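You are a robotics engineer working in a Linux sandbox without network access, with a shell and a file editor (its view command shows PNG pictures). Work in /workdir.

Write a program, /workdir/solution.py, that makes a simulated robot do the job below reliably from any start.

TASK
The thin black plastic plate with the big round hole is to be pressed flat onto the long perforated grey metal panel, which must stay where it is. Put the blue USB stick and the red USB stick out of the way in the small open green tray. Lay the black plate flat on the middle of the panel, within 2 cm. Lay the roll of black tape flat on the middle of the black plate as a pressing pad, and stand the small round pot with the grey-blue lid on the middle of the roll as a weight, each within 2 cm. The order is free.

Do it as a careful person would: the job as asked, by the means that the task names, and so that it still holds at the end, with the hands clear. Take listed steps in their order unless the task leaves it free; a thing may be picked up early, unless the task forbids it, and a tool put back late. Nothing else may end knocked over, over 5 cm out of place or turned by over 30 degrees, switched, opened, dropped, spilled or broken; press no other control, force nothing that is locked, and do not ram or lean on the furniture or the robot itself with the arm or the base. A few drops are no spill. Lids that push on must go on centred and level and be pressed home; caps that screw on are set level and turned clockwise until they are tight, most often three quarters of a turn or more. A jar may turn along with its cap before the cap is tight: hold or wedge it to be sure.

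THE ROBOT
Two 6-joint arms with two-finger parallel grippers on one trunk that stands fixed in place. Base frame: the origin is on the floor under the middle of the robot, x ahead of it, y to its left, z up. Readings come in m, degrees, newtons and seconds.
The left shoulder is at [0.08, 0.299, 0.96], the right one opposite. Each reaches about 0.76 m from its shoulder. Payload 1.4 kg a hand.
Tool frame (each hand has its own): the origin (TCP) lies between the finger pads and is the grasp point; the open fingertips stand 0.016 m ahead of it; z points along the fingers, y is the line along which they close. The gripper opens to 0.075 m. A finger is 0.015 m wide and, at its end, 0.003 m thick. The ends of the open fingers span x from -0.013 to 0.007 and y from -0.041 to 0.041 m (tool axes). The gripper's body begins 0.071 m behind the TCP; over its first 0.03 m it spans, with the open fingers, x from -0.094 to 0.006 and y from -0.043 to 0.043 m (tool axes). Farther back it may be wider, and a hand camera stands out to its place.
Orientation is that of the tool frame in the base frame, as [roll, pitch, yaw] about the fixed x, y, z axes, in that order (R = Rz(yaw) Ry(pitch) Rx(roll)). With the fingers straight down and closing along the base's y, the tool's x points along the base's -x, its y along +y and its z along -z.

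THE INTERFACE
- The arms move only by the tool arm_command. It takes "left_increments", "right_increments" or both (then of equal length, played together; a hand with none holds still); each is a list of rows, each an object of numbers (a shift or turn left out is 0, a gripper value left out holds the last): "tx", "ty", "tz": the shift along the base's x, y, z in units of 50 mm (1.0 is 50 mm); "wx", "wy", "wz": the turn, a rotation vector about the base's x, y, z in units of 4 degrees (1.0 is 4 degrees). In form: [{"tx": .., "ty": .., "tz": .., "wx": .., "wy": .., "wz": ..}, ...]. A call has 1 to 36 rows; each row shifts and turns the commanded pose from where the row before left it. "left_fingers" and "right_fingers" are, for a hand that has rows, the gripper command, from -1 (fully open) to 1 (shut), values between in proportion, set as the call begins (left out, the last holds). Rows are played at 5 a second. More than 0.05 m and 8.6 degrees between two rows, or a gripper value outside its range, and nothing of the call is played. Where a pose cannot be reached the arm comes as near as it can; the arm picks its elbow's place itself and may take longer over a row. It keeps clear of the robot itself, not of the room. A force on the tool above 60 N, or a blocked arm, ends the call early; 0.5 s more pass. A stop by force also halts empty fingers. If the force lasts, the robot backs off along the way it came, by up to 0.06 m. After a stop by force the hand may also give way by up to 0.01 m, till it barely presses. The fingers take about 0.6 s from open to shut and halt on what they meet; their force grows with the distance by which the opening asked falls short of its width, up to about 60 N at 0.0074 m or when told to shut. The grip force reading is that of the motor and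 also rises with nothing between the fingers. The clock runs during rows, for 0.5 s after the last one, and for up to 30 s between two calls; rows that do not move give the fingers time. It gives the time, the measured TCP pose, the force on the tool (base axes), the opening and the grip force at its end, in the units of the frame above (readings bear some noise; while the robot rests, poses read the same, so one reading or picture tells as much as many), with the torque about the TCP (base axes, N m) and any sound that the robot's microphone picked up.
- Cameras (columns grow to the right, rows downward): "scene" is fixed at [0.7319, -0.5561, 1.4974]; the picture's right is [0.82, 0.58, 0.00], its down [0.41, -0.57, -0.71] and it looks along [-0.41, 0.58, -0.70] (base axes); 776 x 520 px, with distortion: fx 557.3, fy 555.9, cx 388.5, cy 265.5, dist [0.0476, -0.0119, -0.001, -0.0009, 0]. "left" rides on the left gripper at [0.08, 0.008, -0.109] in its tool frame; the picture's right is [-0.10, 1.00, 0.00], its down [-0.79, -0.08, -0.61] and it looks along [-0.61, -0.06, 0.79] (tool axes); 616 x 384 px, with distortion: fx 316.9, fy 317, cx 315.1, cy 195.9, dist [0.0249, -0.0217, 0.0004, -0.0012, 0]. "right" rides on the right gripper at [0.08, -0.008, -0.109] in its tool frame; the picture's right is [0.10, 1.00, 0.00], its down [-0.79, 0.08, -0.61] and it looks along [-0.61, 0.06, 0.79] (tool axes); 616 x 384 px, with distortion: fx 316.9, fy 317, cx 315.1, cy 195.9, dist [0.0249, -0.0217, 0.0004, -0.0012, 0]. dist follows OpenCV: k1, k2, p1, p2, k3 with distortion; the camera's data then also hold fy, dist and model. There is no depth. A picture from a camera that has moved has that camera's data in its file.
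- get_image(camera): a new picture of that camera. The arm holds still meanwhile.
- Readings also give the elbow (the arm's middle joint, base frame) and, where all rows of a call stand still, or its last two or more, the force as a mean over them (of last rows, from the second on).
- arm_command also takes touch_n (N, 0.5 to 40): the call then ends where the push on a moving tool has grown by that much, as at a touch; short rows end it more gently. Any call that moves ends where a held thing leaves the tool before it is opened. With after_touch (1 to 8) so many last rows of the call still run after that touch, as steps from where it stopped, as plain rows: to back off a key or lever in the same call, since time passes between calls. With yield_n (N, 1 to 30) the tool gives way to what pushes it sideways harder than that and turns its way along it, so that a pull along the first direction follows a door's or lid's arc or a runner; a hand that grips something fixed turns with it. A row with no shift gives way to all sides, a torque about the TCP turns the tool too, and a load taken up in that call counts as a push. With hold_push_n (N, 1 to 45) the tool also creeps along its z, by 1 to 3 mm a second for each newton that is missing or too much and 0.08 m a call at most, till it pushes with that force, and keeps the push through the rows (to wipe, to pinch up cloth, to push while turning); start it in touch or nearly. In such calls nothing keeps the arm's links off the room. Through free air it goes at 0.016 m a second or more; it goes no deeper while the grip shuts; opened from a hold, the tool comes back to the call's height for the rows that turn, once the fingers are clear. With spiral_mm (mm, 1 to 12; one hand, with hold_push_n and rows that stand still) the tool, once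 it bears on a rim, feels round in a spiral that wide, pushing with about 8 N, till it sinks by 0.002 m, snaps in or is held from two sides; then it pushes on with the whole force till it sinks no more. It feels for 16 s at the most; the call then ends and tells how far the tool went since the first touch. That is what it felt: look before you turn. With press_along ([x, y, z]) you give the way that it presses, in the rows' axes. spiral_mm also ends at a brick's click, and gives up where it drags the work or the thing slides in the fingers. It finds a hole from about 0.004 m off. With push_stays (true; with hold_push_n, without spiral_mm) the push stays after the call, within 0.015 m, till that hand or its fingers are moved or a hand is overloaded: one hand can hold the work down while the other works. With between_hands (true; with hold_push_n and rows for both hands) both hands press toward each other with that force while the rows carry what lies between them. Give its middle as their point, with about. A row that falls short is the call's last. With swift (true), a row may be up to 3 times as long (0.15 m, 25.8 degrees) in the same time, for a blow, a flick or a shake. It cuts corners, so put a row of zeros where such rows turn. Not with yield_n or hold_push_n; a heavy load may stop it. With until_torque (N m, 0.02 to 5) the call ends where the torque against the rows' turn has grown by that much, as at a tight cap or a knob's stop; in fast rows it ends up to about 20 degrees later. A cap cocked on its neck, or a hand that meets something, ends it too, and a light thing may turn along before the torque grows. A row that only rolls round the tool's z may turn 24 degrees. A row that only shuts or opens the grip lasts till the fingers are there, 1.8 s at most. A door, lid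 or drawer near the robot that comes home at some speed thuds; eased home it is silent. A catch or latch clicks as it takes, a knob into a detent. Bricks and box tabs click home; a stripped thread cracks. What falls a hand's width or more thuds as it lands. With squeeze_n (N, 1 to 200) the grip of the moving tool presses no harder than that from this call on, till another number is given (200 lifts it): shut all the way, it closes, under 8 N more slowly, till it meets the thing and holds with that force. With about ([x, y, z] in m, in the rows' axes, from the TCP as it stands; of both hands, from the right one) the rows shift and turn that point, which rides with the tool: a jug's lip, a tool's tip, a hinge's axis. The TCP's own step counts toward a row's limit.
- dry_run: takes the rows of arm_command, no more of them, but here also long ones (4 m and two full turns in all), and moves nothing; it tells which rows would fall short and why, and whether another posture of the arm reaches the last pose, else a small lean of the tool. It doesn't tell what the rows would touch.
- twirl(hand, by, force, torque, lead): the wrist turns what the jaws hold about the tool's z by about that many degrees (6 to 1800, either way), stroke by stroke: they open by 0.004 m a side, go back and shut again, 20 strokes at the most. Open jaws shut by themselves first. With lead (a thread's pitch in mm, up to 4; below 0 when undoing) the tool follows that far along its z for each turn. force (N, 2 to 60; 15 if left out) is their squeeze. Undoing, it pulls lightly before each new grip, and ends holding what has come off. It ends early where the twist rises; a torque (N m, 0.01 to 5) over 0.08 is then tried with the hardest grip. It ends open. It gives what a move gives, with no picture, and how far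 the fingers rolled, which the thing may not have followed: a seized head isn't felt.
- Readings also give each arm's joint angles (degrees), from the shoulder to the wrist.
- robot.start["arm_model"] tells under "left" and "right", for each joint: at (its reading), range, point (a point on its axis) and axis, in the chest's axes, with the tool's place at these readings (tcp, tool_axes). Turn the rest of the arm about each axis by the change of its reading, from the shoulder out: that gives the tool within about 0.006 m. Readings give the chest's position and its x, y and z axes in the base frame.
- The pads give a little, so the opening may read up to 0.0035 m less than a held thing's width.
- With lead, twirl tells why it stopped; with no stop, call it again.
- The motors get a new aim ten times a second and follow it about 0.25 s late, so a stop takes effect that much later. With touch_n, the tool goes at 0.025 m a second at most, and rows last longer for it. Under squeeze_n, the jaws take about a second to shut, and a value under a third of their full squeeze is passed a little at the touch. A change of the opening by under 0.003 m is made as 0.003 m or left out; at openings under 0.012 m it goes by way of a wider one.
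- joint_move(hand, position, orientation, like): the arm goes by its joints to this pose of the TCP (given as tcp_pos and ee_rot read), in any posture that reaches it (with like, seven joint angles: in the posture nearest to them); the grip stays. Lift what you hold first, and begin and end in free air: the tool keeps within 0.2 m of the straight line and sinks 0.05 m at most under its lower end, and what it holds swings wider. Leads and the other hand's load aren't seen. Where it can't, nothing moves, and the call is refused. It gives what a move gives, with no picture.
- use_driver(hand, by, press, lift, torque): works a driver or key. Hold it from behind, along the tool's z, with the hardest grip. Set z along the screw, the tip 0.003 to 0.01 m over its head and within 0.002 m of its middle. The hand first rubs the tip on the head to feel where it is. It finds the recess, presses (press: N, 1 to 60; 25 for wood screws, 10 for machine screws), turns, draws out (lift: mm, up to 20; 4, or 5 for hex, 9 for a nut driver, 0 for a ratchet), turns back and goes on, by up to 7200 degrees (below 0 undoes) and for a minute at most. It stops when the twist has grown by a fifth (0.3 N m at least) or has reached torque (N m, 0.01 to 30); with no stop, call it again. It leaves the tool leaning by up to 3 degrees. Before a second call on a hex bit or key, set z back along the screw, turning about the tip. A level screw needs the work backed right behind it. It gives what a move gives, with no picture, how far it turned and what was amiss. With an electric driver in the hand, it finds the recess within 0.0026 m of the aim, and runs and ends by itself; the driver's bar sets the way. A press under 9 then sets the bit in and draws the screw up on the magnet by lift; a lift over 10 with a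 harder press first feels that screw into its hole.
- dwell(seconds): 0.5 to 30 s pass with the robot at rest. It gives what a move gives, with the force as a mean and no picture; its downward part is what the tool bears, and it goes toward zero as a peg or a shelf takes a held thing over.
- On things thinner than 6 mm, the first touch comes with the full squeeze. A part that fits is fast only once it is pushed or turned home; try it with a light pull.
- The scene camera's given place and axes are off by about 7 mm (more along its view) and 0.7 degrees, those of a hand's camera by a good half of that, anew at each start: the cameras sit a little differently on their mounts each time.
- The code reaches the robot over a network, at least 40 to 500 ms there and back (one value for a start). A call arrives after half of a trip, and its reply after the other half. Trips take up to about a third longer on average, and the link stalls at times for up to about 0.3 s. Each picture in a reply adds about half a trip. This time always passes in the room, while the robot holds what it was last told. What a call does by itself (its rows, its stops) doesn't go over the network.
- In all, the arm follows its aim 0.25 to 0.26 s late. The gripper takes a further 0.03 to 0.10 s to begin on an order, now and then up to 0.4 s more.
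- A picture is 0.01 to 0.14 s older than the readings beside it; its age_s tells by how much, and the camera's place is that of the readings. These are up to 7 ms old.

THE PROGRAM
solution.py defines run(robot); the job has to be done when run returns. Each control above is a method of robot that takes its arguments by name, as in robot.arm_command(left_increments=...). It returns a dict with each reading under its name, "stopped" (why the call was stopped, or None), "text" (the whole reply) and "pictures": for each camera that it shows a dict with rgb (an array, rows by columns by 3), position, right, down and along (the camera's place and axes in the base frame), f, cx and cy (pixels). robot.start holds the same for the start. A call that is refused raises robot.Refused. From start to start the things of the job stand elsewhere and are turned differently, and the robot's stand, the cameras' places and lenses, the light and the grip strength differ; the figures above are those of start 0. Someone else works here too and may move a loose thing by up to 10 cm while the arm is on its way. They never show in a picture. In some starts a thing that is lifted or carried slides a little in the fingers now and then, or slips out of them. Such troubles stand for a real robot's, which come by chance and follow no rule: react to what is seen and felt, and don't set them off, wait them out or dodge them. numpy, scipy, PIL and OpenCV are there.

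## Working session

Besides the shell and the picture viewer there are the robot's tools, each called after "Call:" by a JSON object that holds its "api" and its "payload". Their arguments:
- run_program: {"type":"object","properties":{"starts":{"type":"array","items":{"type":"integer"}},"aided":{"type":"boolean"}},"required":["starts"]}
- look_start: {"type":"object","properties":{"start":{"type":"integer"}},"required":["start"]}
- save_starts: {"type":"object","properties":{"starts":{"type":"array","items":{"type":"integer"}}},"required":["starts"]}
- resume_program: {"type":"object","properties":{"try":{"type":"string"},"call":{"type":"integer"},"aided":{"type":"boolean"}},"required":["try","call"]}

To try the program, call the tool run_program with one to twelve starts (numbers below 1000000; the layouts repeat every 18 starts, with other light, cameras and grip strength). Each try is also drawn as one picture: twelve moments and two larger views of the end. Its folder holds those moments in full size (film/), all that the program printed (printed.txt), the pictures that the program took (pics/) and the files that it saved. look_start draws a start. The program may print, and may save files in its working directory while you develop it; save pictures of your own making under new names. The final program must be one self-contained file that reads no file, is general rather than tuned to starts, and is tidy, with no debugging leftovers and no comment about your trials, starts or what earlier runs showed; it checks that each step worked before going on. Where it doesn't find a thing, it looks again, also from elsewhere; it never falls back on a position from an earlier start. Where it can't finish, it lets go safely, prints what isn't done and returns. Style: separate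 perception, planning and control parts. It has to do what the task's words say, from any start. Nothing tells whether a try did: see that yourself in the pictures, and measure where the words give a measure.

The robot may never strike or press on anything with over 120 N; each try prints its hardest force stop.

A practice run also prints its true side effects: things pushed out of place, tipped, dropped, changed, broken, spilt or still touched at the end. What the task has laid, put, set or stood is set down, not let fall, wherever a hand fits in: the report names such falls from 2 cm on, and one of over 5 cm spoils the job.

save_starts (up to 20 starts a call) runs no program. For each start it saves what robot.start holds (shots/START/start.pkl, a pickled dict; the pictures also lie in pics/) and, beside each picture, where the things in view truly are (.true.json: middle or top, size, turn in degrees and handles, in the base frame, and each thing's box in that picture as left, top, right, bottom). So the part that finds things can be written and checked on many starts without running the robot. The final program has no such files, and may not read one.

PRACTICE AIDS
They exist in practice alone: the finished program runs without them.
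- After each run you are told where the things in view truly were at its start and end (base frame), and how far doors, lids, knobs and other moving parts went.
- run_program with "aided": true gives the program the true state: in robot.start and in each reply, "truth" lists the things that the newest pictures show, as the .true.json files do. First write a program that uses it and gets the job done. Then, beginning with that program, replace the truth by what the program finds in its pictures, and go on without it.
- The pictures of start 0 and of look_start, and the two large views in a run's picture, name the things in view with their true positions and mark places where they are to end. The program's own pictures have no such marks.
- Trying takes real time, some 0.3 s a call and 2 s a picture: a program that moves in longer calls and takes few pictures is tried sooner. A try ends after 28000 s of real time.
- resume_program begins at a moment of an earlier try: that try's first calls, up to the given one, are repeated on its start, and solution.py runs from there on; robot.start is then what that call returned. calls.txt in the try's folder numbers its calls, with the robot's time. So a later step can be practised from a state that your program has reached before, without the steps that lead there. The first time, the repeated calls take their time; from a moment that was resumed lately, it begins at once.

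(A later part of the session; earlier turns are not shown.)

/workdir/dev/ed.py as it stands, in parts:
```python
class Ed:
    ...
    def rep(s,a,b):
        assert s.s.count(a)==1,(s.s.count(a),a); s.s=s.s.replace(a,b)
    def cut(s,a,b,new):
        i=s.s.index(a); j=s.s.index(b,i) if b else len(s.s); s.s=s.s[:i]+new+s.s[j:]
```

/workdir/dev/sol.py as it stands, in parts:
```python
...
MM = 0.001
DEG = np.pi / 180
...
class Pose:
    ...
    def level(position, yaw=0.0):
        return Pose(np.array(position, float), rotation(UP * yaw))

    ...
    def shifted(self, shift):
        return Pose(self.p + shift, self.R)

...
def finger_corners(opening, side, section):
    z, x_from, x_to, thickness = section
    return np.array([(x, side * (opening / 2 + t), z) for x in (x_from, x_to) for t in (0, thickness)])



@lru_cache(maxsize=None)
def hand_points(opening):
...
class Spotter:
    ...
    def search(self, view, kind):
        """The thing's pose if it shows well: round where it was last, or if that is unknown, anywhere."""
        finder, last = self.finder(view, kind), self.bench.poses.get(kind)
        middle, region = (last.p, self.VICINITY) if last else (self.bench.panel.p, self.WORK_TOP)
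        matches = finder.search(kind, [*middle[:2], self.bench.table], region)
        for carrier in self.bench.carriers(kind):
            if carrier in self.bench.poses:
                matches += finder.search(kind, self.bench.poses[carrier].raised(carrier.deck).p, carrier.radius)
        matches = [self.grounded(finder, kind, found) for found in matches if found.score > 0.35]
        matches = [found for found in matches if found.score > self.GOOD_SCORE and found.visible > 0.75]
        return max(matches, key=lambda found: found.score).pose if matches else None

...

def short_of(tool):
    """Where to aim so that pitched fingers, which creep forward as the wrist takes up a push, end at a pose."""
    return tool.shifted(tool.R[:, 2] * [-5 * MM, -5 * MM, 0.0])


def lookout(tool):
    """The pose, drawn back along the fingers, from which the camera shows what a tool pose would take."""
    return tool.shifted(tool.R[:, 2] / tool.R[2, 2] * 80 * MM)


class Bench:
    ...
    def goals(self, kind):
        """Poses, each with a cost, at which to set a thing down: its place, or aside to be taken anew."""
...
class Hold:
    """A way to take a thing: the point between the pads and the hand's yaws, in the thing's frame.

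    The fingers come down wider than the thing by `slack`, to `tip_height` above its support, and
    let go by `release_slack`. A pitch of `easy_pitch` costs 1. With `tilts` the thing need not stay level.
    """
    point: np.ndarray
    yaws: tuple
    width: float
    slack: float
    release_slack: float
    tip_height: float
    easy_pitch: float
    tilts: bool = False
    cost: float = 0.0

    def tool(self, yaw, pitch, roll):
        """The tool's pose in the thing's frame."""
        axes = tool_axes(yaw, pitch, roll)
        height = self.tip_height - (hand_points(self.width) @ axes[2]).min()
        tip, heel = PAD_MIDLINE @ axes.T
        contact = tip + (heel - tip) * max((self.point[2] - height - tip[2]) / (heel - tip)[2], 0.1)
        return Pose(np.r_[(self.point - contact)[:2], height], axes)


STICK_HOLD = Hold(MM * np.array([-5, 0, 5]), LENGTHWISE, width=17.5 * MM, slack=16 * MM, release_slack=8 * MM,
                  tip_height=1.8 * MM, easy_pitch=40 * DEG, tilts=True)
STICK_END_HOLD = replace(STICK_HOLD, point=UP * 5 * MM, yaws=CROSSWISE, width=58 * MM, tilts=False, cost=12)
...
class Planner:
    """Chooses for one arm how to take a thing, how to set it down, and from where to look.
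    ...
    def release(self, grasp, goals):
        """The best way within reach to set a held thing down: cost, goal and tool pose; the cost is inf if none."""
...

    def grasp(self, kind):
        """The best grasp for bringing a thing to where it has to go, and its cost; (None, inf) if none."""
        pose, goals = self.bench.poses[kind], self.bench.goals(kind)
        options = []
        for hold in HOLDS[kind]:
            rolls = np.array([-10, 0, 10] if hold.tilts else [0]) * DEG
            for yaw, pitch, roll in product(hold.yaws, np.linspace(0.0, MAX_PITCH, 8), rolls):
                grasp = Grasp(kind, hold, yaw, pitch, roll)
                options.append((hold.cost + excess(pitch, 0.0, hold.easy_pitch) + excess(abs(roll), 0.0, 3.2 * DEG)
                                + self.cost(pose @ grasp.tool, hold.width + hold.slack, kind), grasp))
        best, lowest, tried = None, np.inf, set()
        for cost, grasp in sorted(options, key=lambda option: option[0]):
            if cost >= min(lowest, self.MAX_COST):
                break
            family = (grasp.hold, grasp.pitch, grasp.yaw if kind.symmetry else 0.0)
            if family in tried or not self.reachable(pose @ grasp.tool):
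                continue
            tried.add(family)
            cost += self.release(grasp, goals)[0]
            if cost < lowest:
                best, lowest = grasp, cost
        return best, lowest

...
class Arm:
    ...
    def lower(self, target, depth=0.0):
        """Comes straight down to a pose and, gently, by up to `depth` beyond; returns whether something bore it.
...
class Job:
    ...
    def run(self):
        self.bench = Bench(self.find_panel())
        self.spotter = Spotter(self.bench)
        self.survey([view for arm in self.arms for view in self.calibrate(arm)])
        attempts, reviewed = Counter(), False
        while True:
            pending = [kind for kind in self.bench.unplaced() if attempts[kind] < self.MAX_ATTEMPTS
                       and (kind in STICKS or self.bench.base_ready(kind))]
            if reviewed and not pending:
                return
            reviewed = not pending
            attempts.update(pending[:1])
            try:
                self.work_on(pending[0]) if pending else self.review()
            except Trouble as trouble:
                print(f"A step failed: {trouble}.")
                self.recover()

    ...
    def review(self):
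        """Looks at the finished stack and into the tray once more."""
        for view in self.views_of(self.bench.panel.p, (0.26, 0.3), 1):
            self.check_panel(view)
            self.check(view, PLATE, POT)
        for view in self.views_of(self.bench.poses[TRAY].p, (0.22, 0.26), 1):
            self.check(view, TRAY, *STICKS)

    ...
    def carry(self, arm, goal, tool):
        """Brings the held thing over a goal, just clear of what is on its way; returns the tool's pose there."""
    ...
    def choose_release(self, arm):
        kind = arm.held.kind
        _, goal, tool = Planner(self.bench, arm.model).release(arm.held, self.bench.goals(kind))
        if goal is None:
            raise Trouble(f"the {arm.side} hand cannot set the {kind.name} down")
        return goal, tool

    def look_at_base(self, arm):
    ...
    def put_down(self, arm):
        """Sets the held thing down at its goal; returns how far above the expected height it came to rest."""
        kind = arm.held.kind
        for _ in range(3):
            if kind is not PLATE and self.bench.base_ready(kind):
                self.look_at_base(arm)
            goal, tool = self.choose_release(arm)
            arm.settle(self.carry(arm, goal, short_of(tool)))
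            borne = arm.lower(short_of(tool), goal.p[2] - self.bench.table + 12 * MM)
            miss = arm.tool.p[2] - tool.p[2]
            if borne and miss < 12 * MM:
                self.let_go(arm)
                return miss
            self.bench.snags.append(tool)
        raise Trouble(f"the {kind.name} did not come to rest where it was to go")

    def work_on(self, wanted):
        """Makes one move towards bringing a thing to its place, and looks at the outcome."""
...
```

```bash
cd /workdir/dev; cat an2.py; python3 an2.py 013_start9 174 186; python3 an2.py 013_start9 202 213; for d in ../runs/013_*; do echo $d; grep -E "GRASP|touch|RESULT" $d/log.txt | cut -c1-170; done
```

```text
import pickle,sys,glob,numpy as np
L=pickle.load(open(glob.glob(f'/workdir/runs/{sys.argv[1]}/ctl.pkl')[0],'rb')); prev={}
f=lambda v,w=5,p=1:' '.join(f'{x:{w}.{p}f}' for x in v)
for n,side,steps,q,p,lead,op,F in L:
    if int(sys.argv[2])<=n<=int(sys.argv[3]) and side in prev:
        print(n,side[0],f'{len(steps):2d} cmd',f(steps.sum(0)[:3]*1000),'| d',f((p-prev[side][1])*1000),'| p',f(p*1000),'| dq',f(np.degrees(q-prev[side][0]),5,2),'|',''.join('+' if x>0 else '-' for x in lead),f'{op*1000:.0f}',F)
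    prev[side]=(q,p)
175 r  2 cmd   4.8   2.2  13.6 | d  -0.7   0.3   1.1 | p 498.3 -120.6 772.7 | dq  0.06 -0.05 -0.33  0.72 -0.01 -0.04 | +--+++ 61 [-1.9, -1.4, -2.2]
176 r 11 cmd -19.7  87.4 -11.3 | d -16.0  90.2   1.7 | p 482.3 -30.4 774.3 | dq 10.79  4.97 -10.27  5.98  5.11  8.94 | ++-+++ 61 [-4.4, -3.7, 1.3]
177 r  3 cmd   1.8   1.5  -6.8 | d   1.7   1.3  -8.2 | p 484.0 -29.1 766.1 | dq -0.03  1.63 -1.18 -0.11 -0.02  0.40 | ++--++ 61 [-2.1, -1.8, 1.2]
178 r  2 cmd   0.3   0.2  -2.7 | d   0.6   0.3  -2.2 | p 484.6 -28.8 763.9 | dq -0.01  0.42 -0.25 -0.16  0.00 -0.01 | ++--++ 61 [-4.1, -3.3, 0.4]
179 r  2 cmd   0.2   0.2  -2.8 | d   0.2   0.3  -2.2 | p 484.8 -28.5 761.7 | dq  0.01  0.33 -0.05 -0.30  0.00  0.00 | ++--++ 61 [-3.3, -3.3, 1.6]
180 r  2 cmd   0.2   0.1  -2.8 | d   1.2   0.8  -0.9 | p 486.0 -27.7 760.7 | dq -0.01  0.18  0.01 -0.52 -0.01  0.00 | ++--++ 61 [-3.7, -3.9, 2.3]
181 r  2 cmd   0.2   0.1  -2.8 | d   1.2   0.6   0.1 | p 487.2 -27.1 760.8 | dq -0.02  0.13 -0.22 -0.11  0.01 -0.03 | ++--++ 61 [-4.7, -4.2, 2.0]
182 r  2 cmd   0.2   0.1  -2.8 | d   3.9   3.0   0.7 | p 491.1 -24.1 761.5 | dq  0.02  0.19 -0.19 -1.10 -0.04  0.01 | ++--++ 61 [-1.8, -1.5, 2.8]
183 r  2 cmd  -0.6  -0.4   8.5 | d  -0.8  -0.4  -0.7 | p 490.2 -24.6 760.7 | dq  0.03 -0.01  0.18 -0.04  0.07  0.04 | ++--++ 61 [1.9, 0.6, -1.2]
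184 r  3 cmd   0.0   0.0   0.0 | d  -1.4  -1.5  -0.4 | p 488.8 -26.1 760.3 | dq -0.02 -0.06  0.06  0.49  0.12  0.19 | ++--++ 75 [1.7, 0.7, 0.7]
185 r 13 cmd -45.6  -6.0  90.1 | d -47.9  -6.5  82.7 | p 440.9 -32.6 843.1 | dq  2.69 -17.80 11.74  6.45  0.89  2.28 | +-+-++ 75 [3.8, 2.1, -0.4]
203 r 10 cmd -21.2  85.5  -1.7 | d -21.1  86.0  -3.4 | p 492.9 -26.1 792.5 | dq 10.35  5.12 -9.52  6.39  5.19  8.97 | ++-+++ 45 [-3.7, -3.3, -0.2]
204 r  2 cmd   2.2   2.5  -2.7 | d   1.3   1.5  -1.9 | p 494.2 -24.6 790.6 | dq  0.03  0.38 -0.08 -0.66 -0.00  0.33 | ++--++ 45 [-4.0, -3.0, 1.4]
205 r  2 cmd   0.5   0.3  -2.5 | d   2.0   1.2  -1.2 | p 496.2 -23.4 789.4 | dq  0.00  0.28  0.02 -0.88  0.06  0.02 | ++--++ 45 [-0.2, -1.1, 1.9]
206 r  2 cmd   0.4   0.3  -2.5 | d   0.1   0.0  -2.0 | p 496.3 -23.4 787.4 | dq -0.02  0.26  0.02 -0.28 -0.05 -0.01 | ++--++ 45 [-1.0, -1.4, 1.0]
207 r  2 cmd   0.4   0.3  -2.6 | d  -0.2   0.1  -4.3 | p 496.1 -23.3 783.1 | dq  0.04  0.58 -0.05 -0.39  0.06 -0.01 | ++--++ 45 [-1.5, -3.4, 1.0]
208 r  2 cmd   0.4   0.3  -2.6 | d   1.5   1.2  -0.1 | p 497.6 -22.1 783.0 | dq  0.02  0.16 -0.13 -0.43  0.01 -0.00 | ++--++ 45 [-4.1, -3.9, 1.6]
209 r  2 cmd   0.4   0.3  -2.6 | d   2.9   1.8  -0.1 | p 500.5 -20.3 782.9 | dq -0.01  0.38 -0.47 -0.47  0.01  0.00 | ++--++ 45 [-3.7, -4.3, 2.6]
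210 r  2 cmd   0.3   0.2  -2.6 | d   1.8   1.0   0.4 | p 502.3 -19.2 783.3 | dq -0.04  0.04  0.08 -0.70 -0.07  0.03 | ++--++ 45 [-1.0, -1.1, 3.3]
211 r  2 cmd  -1.1  -0.7   7.9 | d  -0.3  -0.3   0.1 | p 502.0 -19.5 783.5 | dq -0.00 -0.05  0.02  0.12  0.00 -0.03 | ++--++ 45 [2.7, 0.9, 0.8]
212 r  3 cmd   0.0   0.0   0.0 | d  -1.5  -1.1  -1.1 | p 500.5 -20.6 782.4 | dq  0.00  0.04 -0.03  0.48  0.03  0.03 | ++--++ 70 [-2.1, -1.7, 1.3]
213 r 14 cmd -56.6 -11.7  89.8 | d -58.0 -10.9  83.4 | p 442.5 -31.5 865.8 | dq  3.20 -19.47 13.34  6.83  1.83  2.85 | +-+-++ 70 [4.3, 3.5, -1.0]
../runs/013_start10
[ 27    86s] GRASP red USB stick left yaw 276 pitch 20 roll 0 w 18 (415.2,219.1,736.0 96)
[ 45   126s]   touch True miss [-4.2  1.8 -0.1] [-2.3, 0.3, 4.8]
[ 64   160s]   touch True miss [-1.   0.6  0.6] [-1.7, -1.2, 3.4]
[ 67   165s] GRASP blue USB stick left yaw 276 pitch 25 roll 0 w 18 (510.4,188.9,736.0 96)
[ 84   196s]   touch True miss [-1.6  0.3 -2.3] [-5.0, 0.3, 1.8]
[102   227s]   touch True miss [6.7 2.1 0.5] [6.7, 0.0, 0.3]
[105   232s] GRASP black plate left yaw 6 pitch 15 roll 0 w 20 (342.4,391.3,734.0 96)
[121   257s]   touch True miss [0.9 0.8 2.9] [-3.0, -2.0, 1.8]
[133   281s]   touch True miss [1.2 0.7 1.9] [-1.4, 1.3, 2.1]
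[138   289s] GRASP tape roll right yaw 0 pitch 35 roll 0 w 62 (408.4,-160.9,734.0 0)
[164   335s]   touch True miss [3.1 6.  2. ] [1.5, -0.1, 1.1]
[167   341s] GRASP pot right yaw 0 pitch 35 roll 0 w 45 (505.1,-299.6,734.0 0)
[170   348s] GRASP pot right yaw 350 pitch 35 roll 0 w 45 (494.5,-297.0,734.0 0)
[197   394s]   touch True miss [4.1 4.2 0.3] [3.6, 3.5, -0.3]
[206   418s] RESULT black plate [ 1. -3.  3.] mark 8 | tape roll [ 3.  8. 12.] | pot [ 2.  5. 22.] | sticks [17.4 -3.5 -6. ] [-21.   -0.8  -6. ] panel moved 0
../runs/013_start11
[ 27    78s] GRASP red USB stick left yaw 271 pitch 20 roll 0 w 18 (402.8,255.1,736.0 91)
[ 46   110s]   touch True miss [ 0.8 -0.3 -1.6] [-1.2, -0.6, 5.7]
[ 65   138s]   touch True miss [ 2.7  1.1 -0.3] [-1.5, 0.2, 2.5]
[ 68   143s] GRASP blue USB stick left yaw 273 pitch 30 roll 0 w 18 (495.9,221.6,736.0 93)
[ 86   170s]   touch True miss [ 3.5 -0.  -1.3] [2.3, 0.5, 0.8]
[100   193s]   touch True miss [4.  2.3 8.3] [-2.6, -1.2, 1.7]
[103   198s] GRASP black plate left yaw 4 pitch 15 roll 0 w 20 (319.0,392.2,734.0 94)
[114   214s] GRASP black plate left yaw 3 pitch 20 roll 0 w 20 (317.1,398.1,734.0 93)
[117   217s] GRASP black plate left yaw 7 pitch 20 roll 0 w 20 (337.7,458.8,734.0 97)
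[135   237s]   touch True miss [-1.1 -1.1  1.6] [-0.6, -0.4, 3.2]
[147   258s]   touch True miss [ 9.4 -3.8  0.9] [0.1, 0.3, 3.3]
[152   264s] GRASP tape roll right yaw 350 pitch 35 roll 0 w 62 (476.1,-138.2,734.0 0)
[175   298s]   touch True miss [4.2 6.4 2.8] [-0.2, 0.6, -0.2]
[178   303s] GRASP pot right yaw 0 pitch 35 roll 0 w 45 (468.8,-265.0,734.0 0)
[202   340s]   touch True miss [4.  4.9 3.7] [2.8, 2.9, 0.0]
[211   361s] RESULT black plate [ 8. -4.  3.] mark 5 | tape roll [ 1.  7. 11.] | pot [ 3.  6. 23.] | sticks [-16.1   8.   -7. ] [11.  -0.3 -7. ] panel moved 3
../runs/013_start14
[ 27    81s] GRASP red USB stick left yaw 272 pitch 20 roll 0 w 18 (431.5,263.1,728.0 92)
[ 45   120s]   touch True miss [-3.6 -0.6 -0.6] [-1.2, 0.3, 3.7]
[ 62   149s]   touch True miss [ 1.3  1.  -0.5] [-2.5, 0.8, 2.2]
[ 65   154s] GRASP blue USB stick left yaw 271 pitch 35 roll 0 w 18 (524.1,226.0,728.0 91)
[ 76   177s] GRASP blue USB stick left yaw 271 pitch 30 roll 0 w 18 (521.6,220.8,728.0 91)
[ 96   201s]   touch True miss [ 1.8  2.5 -3.2] [-0.2, -0.8, 3.1]
[116   232s]   touch True miss [-0.3  0.3 -1.5] [-1.6, -1.0, 1.6]
[119   237s] GRASP black plate left yaw 2 pitch 15 roll 0 w 20 (357.3,419.2,726.0 92)
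[135   258s]   touch True miss [-0.2  0.3  2.8] [-1.9, -0.9, 2.5]
[146   278s]   touch True miss [ 3.  -1.1  2.2] [-0.9, 0.2, 2.5]
[151   285s] GRASP tape roll right yaw 10 pitch 35 roll 0 w 62 (524.3,-154.1,726.0 0)
[177   327s]   touch True miss [2.6 4.4 0.2] [1.3, 1.6, 0.0]
[180   332s] GRASP pot right yaw 350 pitch 35 roll 0 w 45 (480.5,-257.0,726.0 0)
[207   376s]   touch True miss [1.9 3.9 1.9] [-0.1, -0.6, 0.5]
[216   398s] RESULT black plate [ 8. -2.  3.] mark 7 | tape roll [ 2.  4. 12.] | pot [-2.  2. 22.] | sticks [13.6 -3.9 -6. ] [-20.2  -0.2  -6. ] panel moved 0
../runs/013_start15
[ 27    79s] GRASP red USB stick left yaw 272 pitch 20 roll 0 w 18 (423.8,175.4,720.0 92)
[ 47   114s]   touch True miss [ 0.5 -0.  -0.6] [-1.2, 1.6, 4.6]
[ 68   142s]   touch True miss [ 1.  -1.1 -1.4] [-1.6, 0.0, 1.1]
[ 71   147s] GRASP blue USB stick left yaw 271 pitch 20 roll 0 w 18 (516.9,139.2,720.0 91)
[ 91   173s]   touch True miss [ 2.2  1.  -3.4] [-5.5, 0.6, 2.9]
[107   197s]   touch True miss [ 2.6 -1.4 -1.1] [-0.4, -0.3, 2.3]
[110   201s] GRASP black plate left yaw 3 pitch 15 roll 0 w 20 (367.8,348.7,718.0 93)
[126   220s]   touch True miss [-0.4 -0.7  1.9] [-2.6, -0.2, 3.1]
[137   239s]   touch True miss [ 2.1 -0.7  1. ] [-1.8, 1.3, 4.6]
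[143   247s] GRASP tape roll right yaw 0 pitch 35 roll 0 w 62 (550.7,-228.3,718.0 0)
[166   282s]   touch True miss [3.3 4.3 3.1] [0.2, -1.2, -0.3]
[169   287s] GRASP pot right yaw 0 pitch 35 roll 0 w 45 (481.6,-344.9,718.0 0)
[193   324s]   touch True miss [6.6 5.6 2.5] [1.8, 0.7, -0.8]
[196   328s] GRASP pot left yaw 350 pitch 20 roll 0 w 45 (472.9,35.9,743.0 0)
[224   368s]   touch True miss [ 2.6 -2.  -0.3] [-0.1, 0.7, 1.0]
[232   383s] RESULT black plate [ 5. -3.  3.] mark 6 | tape roll [ 8.  7. 11.] | pot [-4. -2. 23.] | sticks [13.   7.3 -7. ] [-19.4   3.6  -7. ] panel moved 0
../runs/013_start8
[ 27    75s] GRASP red USB stick left yaw 91 pitch 25 roll 0 w 18 (467.0,223.9,712.0 91)
[ 45   106s]   touch True miss [-2.   1.6 -1.8] [-1.6, 0.4, 1.9]
[ 61   131s]   touch True miss [ 0.3 -0.2  0.1] [-3.0, -0.8, 0.9]
[ 64   136s] GRASP blue USB stick left yaw 272 pitch 35 roll 0 w 18 (559.0,187.5,712.0 92)
[ 84   163s]   touch True miss [ 0.7 -0.1 -5. ] [-6.9, 0.0, 3.3]
[101   188s]   touch True miss [6.3 2.4 0.8] [-1.3, -1.2, -0.3]
[104   192s] GRASP black plate left yaw 2 pitch 15 roll 0 w 20 (458.7,413.5,710.0 92)
[122   213s]   touch True miss [ 1.   1.1 -1.2] [-1.4, -1.1, 3.7]
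[134   233s]   touch True miss [ 1.2  0.6 -0.6] [-7.8, 2.9, 2.3]
[145   246s] GRASP tape roll right yaw 0 pitch 35 roll 0 w 62 (466.0,-176.3,710.0 0)
[164   278s] GRASP tape roll right yaw 0 pitch 35 roll 0 w 62 (524.5,-62.3,712.0 0)
[167   283s] GRASP tape roll right yaw 330 pitch 35 roll 0 w 62 (508.5,-92.9,712.0 0)
[195   320s]   touch True miss [2.7 2.9 1.4] [-2.6, -2.1, -1.0]
[198   325s] GRASP pot right yaw 350 pitch 35 roll 0 w 45 (514.6,-296.9,710.0 0)
[223   363s]   touch True miss [3.4 2.7 0.5] [-0.4, -1.2, 0.8]
[232   385s] RESULT black plate [ 5. -4.  3.] mark 5 | tape roll [-1.  0. 12.] | pot [ 0.  3. 22.] | sticks [-6.1  6.  -6. ] [ 17.  -17.5  -6. ] panel moved 0
../runs/013_start9
[ 27    86s] GRASP red USB stick left yaw 83 pitch 20 roll 0 w 18 (475.4,122.3,736.0 83)
[ 46   126s]   touch True miss [-2.1  0.1  0.6] [0.0, -0.2, 1.8]
[ 64   157s]   touch True miss [0.8 0.9 1.9] [3.7, 1.2, -0.8]
[ 67   162s] GRASP blue USB stick left yaw 266 pitch 35 roll 0 w 18 (563.5,76.8,736.0 86)
[ 83   190s]   touch True miss [ 3.9 -3.3  0.2] [-8.1, 2.0, 1.5]
[102   224s]   touch True miss [6.2 0.4 3.8] [2.1, 1.6, 2.0]
[105   229s] GRASP black plate left yaw -3 pitch 15 roll 0 w 20 (468.5,281.4,734.0 87)
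[116   250s] GRASP black plate left yaw -3 pitch 15 roll 0 w 20 (468.6,282.4,734.0 87)
[123   263s] GRASP black plate left yaw -4 pitch 15 roll 0 w 20 (425.9,330.6,734.0 86)
[142   293s]   touch True miss [1.1 0.  0.3] [-1.7, 0.0, 4.6]
[154   316s]   touch True miss [0.5 0.1 2.4] [-1.3, 0.7, 1.4]
[158   323s] GRASP tape roll right yaw 0 pitch 30 roll 0 w 62 (528.1,-301.6,734.0 0)
[183   369s]   touch True miss [ 7.   5.1 -0.4] [1.9, 0.6, -1.2]
[186   374s] GRASP pot right yaw 0 pitch 35 roll 0 w 45 (477.5,-401.6,734.0 0)
[211   421s]   touch True miss [9.2 5.8 1.6] [2.7, 0.9, 0.8]
[214   426s] GRASP pot right yaw 20 pitch 30 roll 0 w 45 (513.6,-18.5,759.0 0)
[242   470s]   touch True miss [ 4.3  2.4 -3. ] [-1.6, -0.8, 1.2]
[251   492s] RESULT black plate [1. 0. 3.] mark 10 | tape roll [ 9.  5. 12.] | pot [ 3.  2. 22.] | sticks [ 7.7 13.  -3. ] [-13.5  -6.2  -6. ] panel moved 2
```

```bash
cd /workdir/dev; cat > /tmp/e.py <<'EOF'
from ed import Ed
with Ed('src/20_models.py') as e:
    e.rep("for t in (0, thickness)])\n\n\n\n", "for t in (0, thickness)])\n\n\n")
with Ed('src/60_plan.py') as e:
    e.cut("def short_of(tool):", "def lookout(tool):", "")
    e.rep("""    let go by `release_slack`. A pitch of `easy_pitch` costs 1. With `tilts` the thing need not stay level.
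""", """    let go by `release_slack`. A pitch of `easy_pitch` costs 1. With `tilts` the thing need not stay level.
    As it is set down, the wrist gives and the thing moves on by `creep` times the sine of the pitch.
""")
    e.rep("""    tilts: bool = False
    cost: float = 0.0
""", """    creep: float = 9 * MM
    tilts: bool = False
    cost: float = 0.0
""")
    e.rep("easy_pitch=40 * DEG, tilts=True)", "easy_pitch=40 * DEG, creep=5 * MM, tilts=True)")
    e.rep('''    def grasp(self, kind):
        """The best grasp''', '''    def short_of(self, tool, hold):
        """Where to aim so that the hand, which creeps away from the shoulder as it bears, ends at a pose."""
        outward = (tool.p - self.model.points[0]) * [1, 1, 0]
        return tool.shifted(-outward / np.linalg.norm(outward) * hold.creep * np.linalg.norm(tool.R[:2, 2]))

    def grasp(self, kind):
        """The best grasp''')
with Ed('src/80_job.py') as e:
    e.rep('''        kind = arm.held.kind
        _, goal, tool = Planner(self.bench, arm.model).release(arm.held, self.bench.goals(kind))
''', '''        kind, planner = arm.held.kind, Planner(self.bench, arm.model)
        _, goal, tool = planner.release(arm.held, self.bench.goals(kind))
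''')
    e.rep("        return goal, tool\n", "        return goal, planner.short_of(tool, arm.held.hold)\n")
    e.rep("self.carry(arm, goal, short_of(tool))", "self.carry(arm, goal, tool)")
    e.rep("arm.lower(short_of(tool), goal", "arm.lower(tool, goal")
    e.rep("""                self.work_on(pending[0]) if pending else self.review()
""", """                if pending:
                    self.work_on(pending[0])
                else:
                    self.review()
""")
with Ed('src/35_find.py') as e:
    e.rep("if found.score > self.GOOD_SCORE and found.visible > 0.75]", "if found.score * min(found.visible / 0.8, 1.0) > self.GOOD_SCORE]")
EOF
python3 - <<'EOF'
import sys; sys.path.insert(0,'/workdir/dev'); exec(open('/tmp/e.py').read())
EOF
cat ed.py; sh dev.sh; grep -n "def lookout" -B6 -A3 sol.py
```

```text
class Ed:
    def __init__(s,p): s.p='/workdir/dev/'+p; s.s=open(s.p).read()
    def __enter__(s): return s
    def __exit__(s,e,*a):
        if e is None: open(s.p,'w').write(s.s)
    def rep(s,a,b):
        assert s.s.count(a)==1,(s.s.count(a),a); s.s=s.s.replace(a,b)
    def cut(s,a,b,new):
        i=s.s.index(a); j=s.s.index(b,i) if b else len(s.s); s.s=s.s[:i]+new+s.s[j:]
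833-
834-def excess(value, start, scale):
835-    """A cost that is nil up to `start` and reaches 1 one `scale` beyond it."""
836-    return np.maximum((value - start) / scale, 0.0) ** 2
837-
838-
839:def lookout(tool):
840-    """The pose, drawn back along the fingers, from which the camera shows what a tool pose would take."""
841-    return tool.shifted(tool.R[:, 2] / tool.R[2, 2] * 80 * MM)
842-
```

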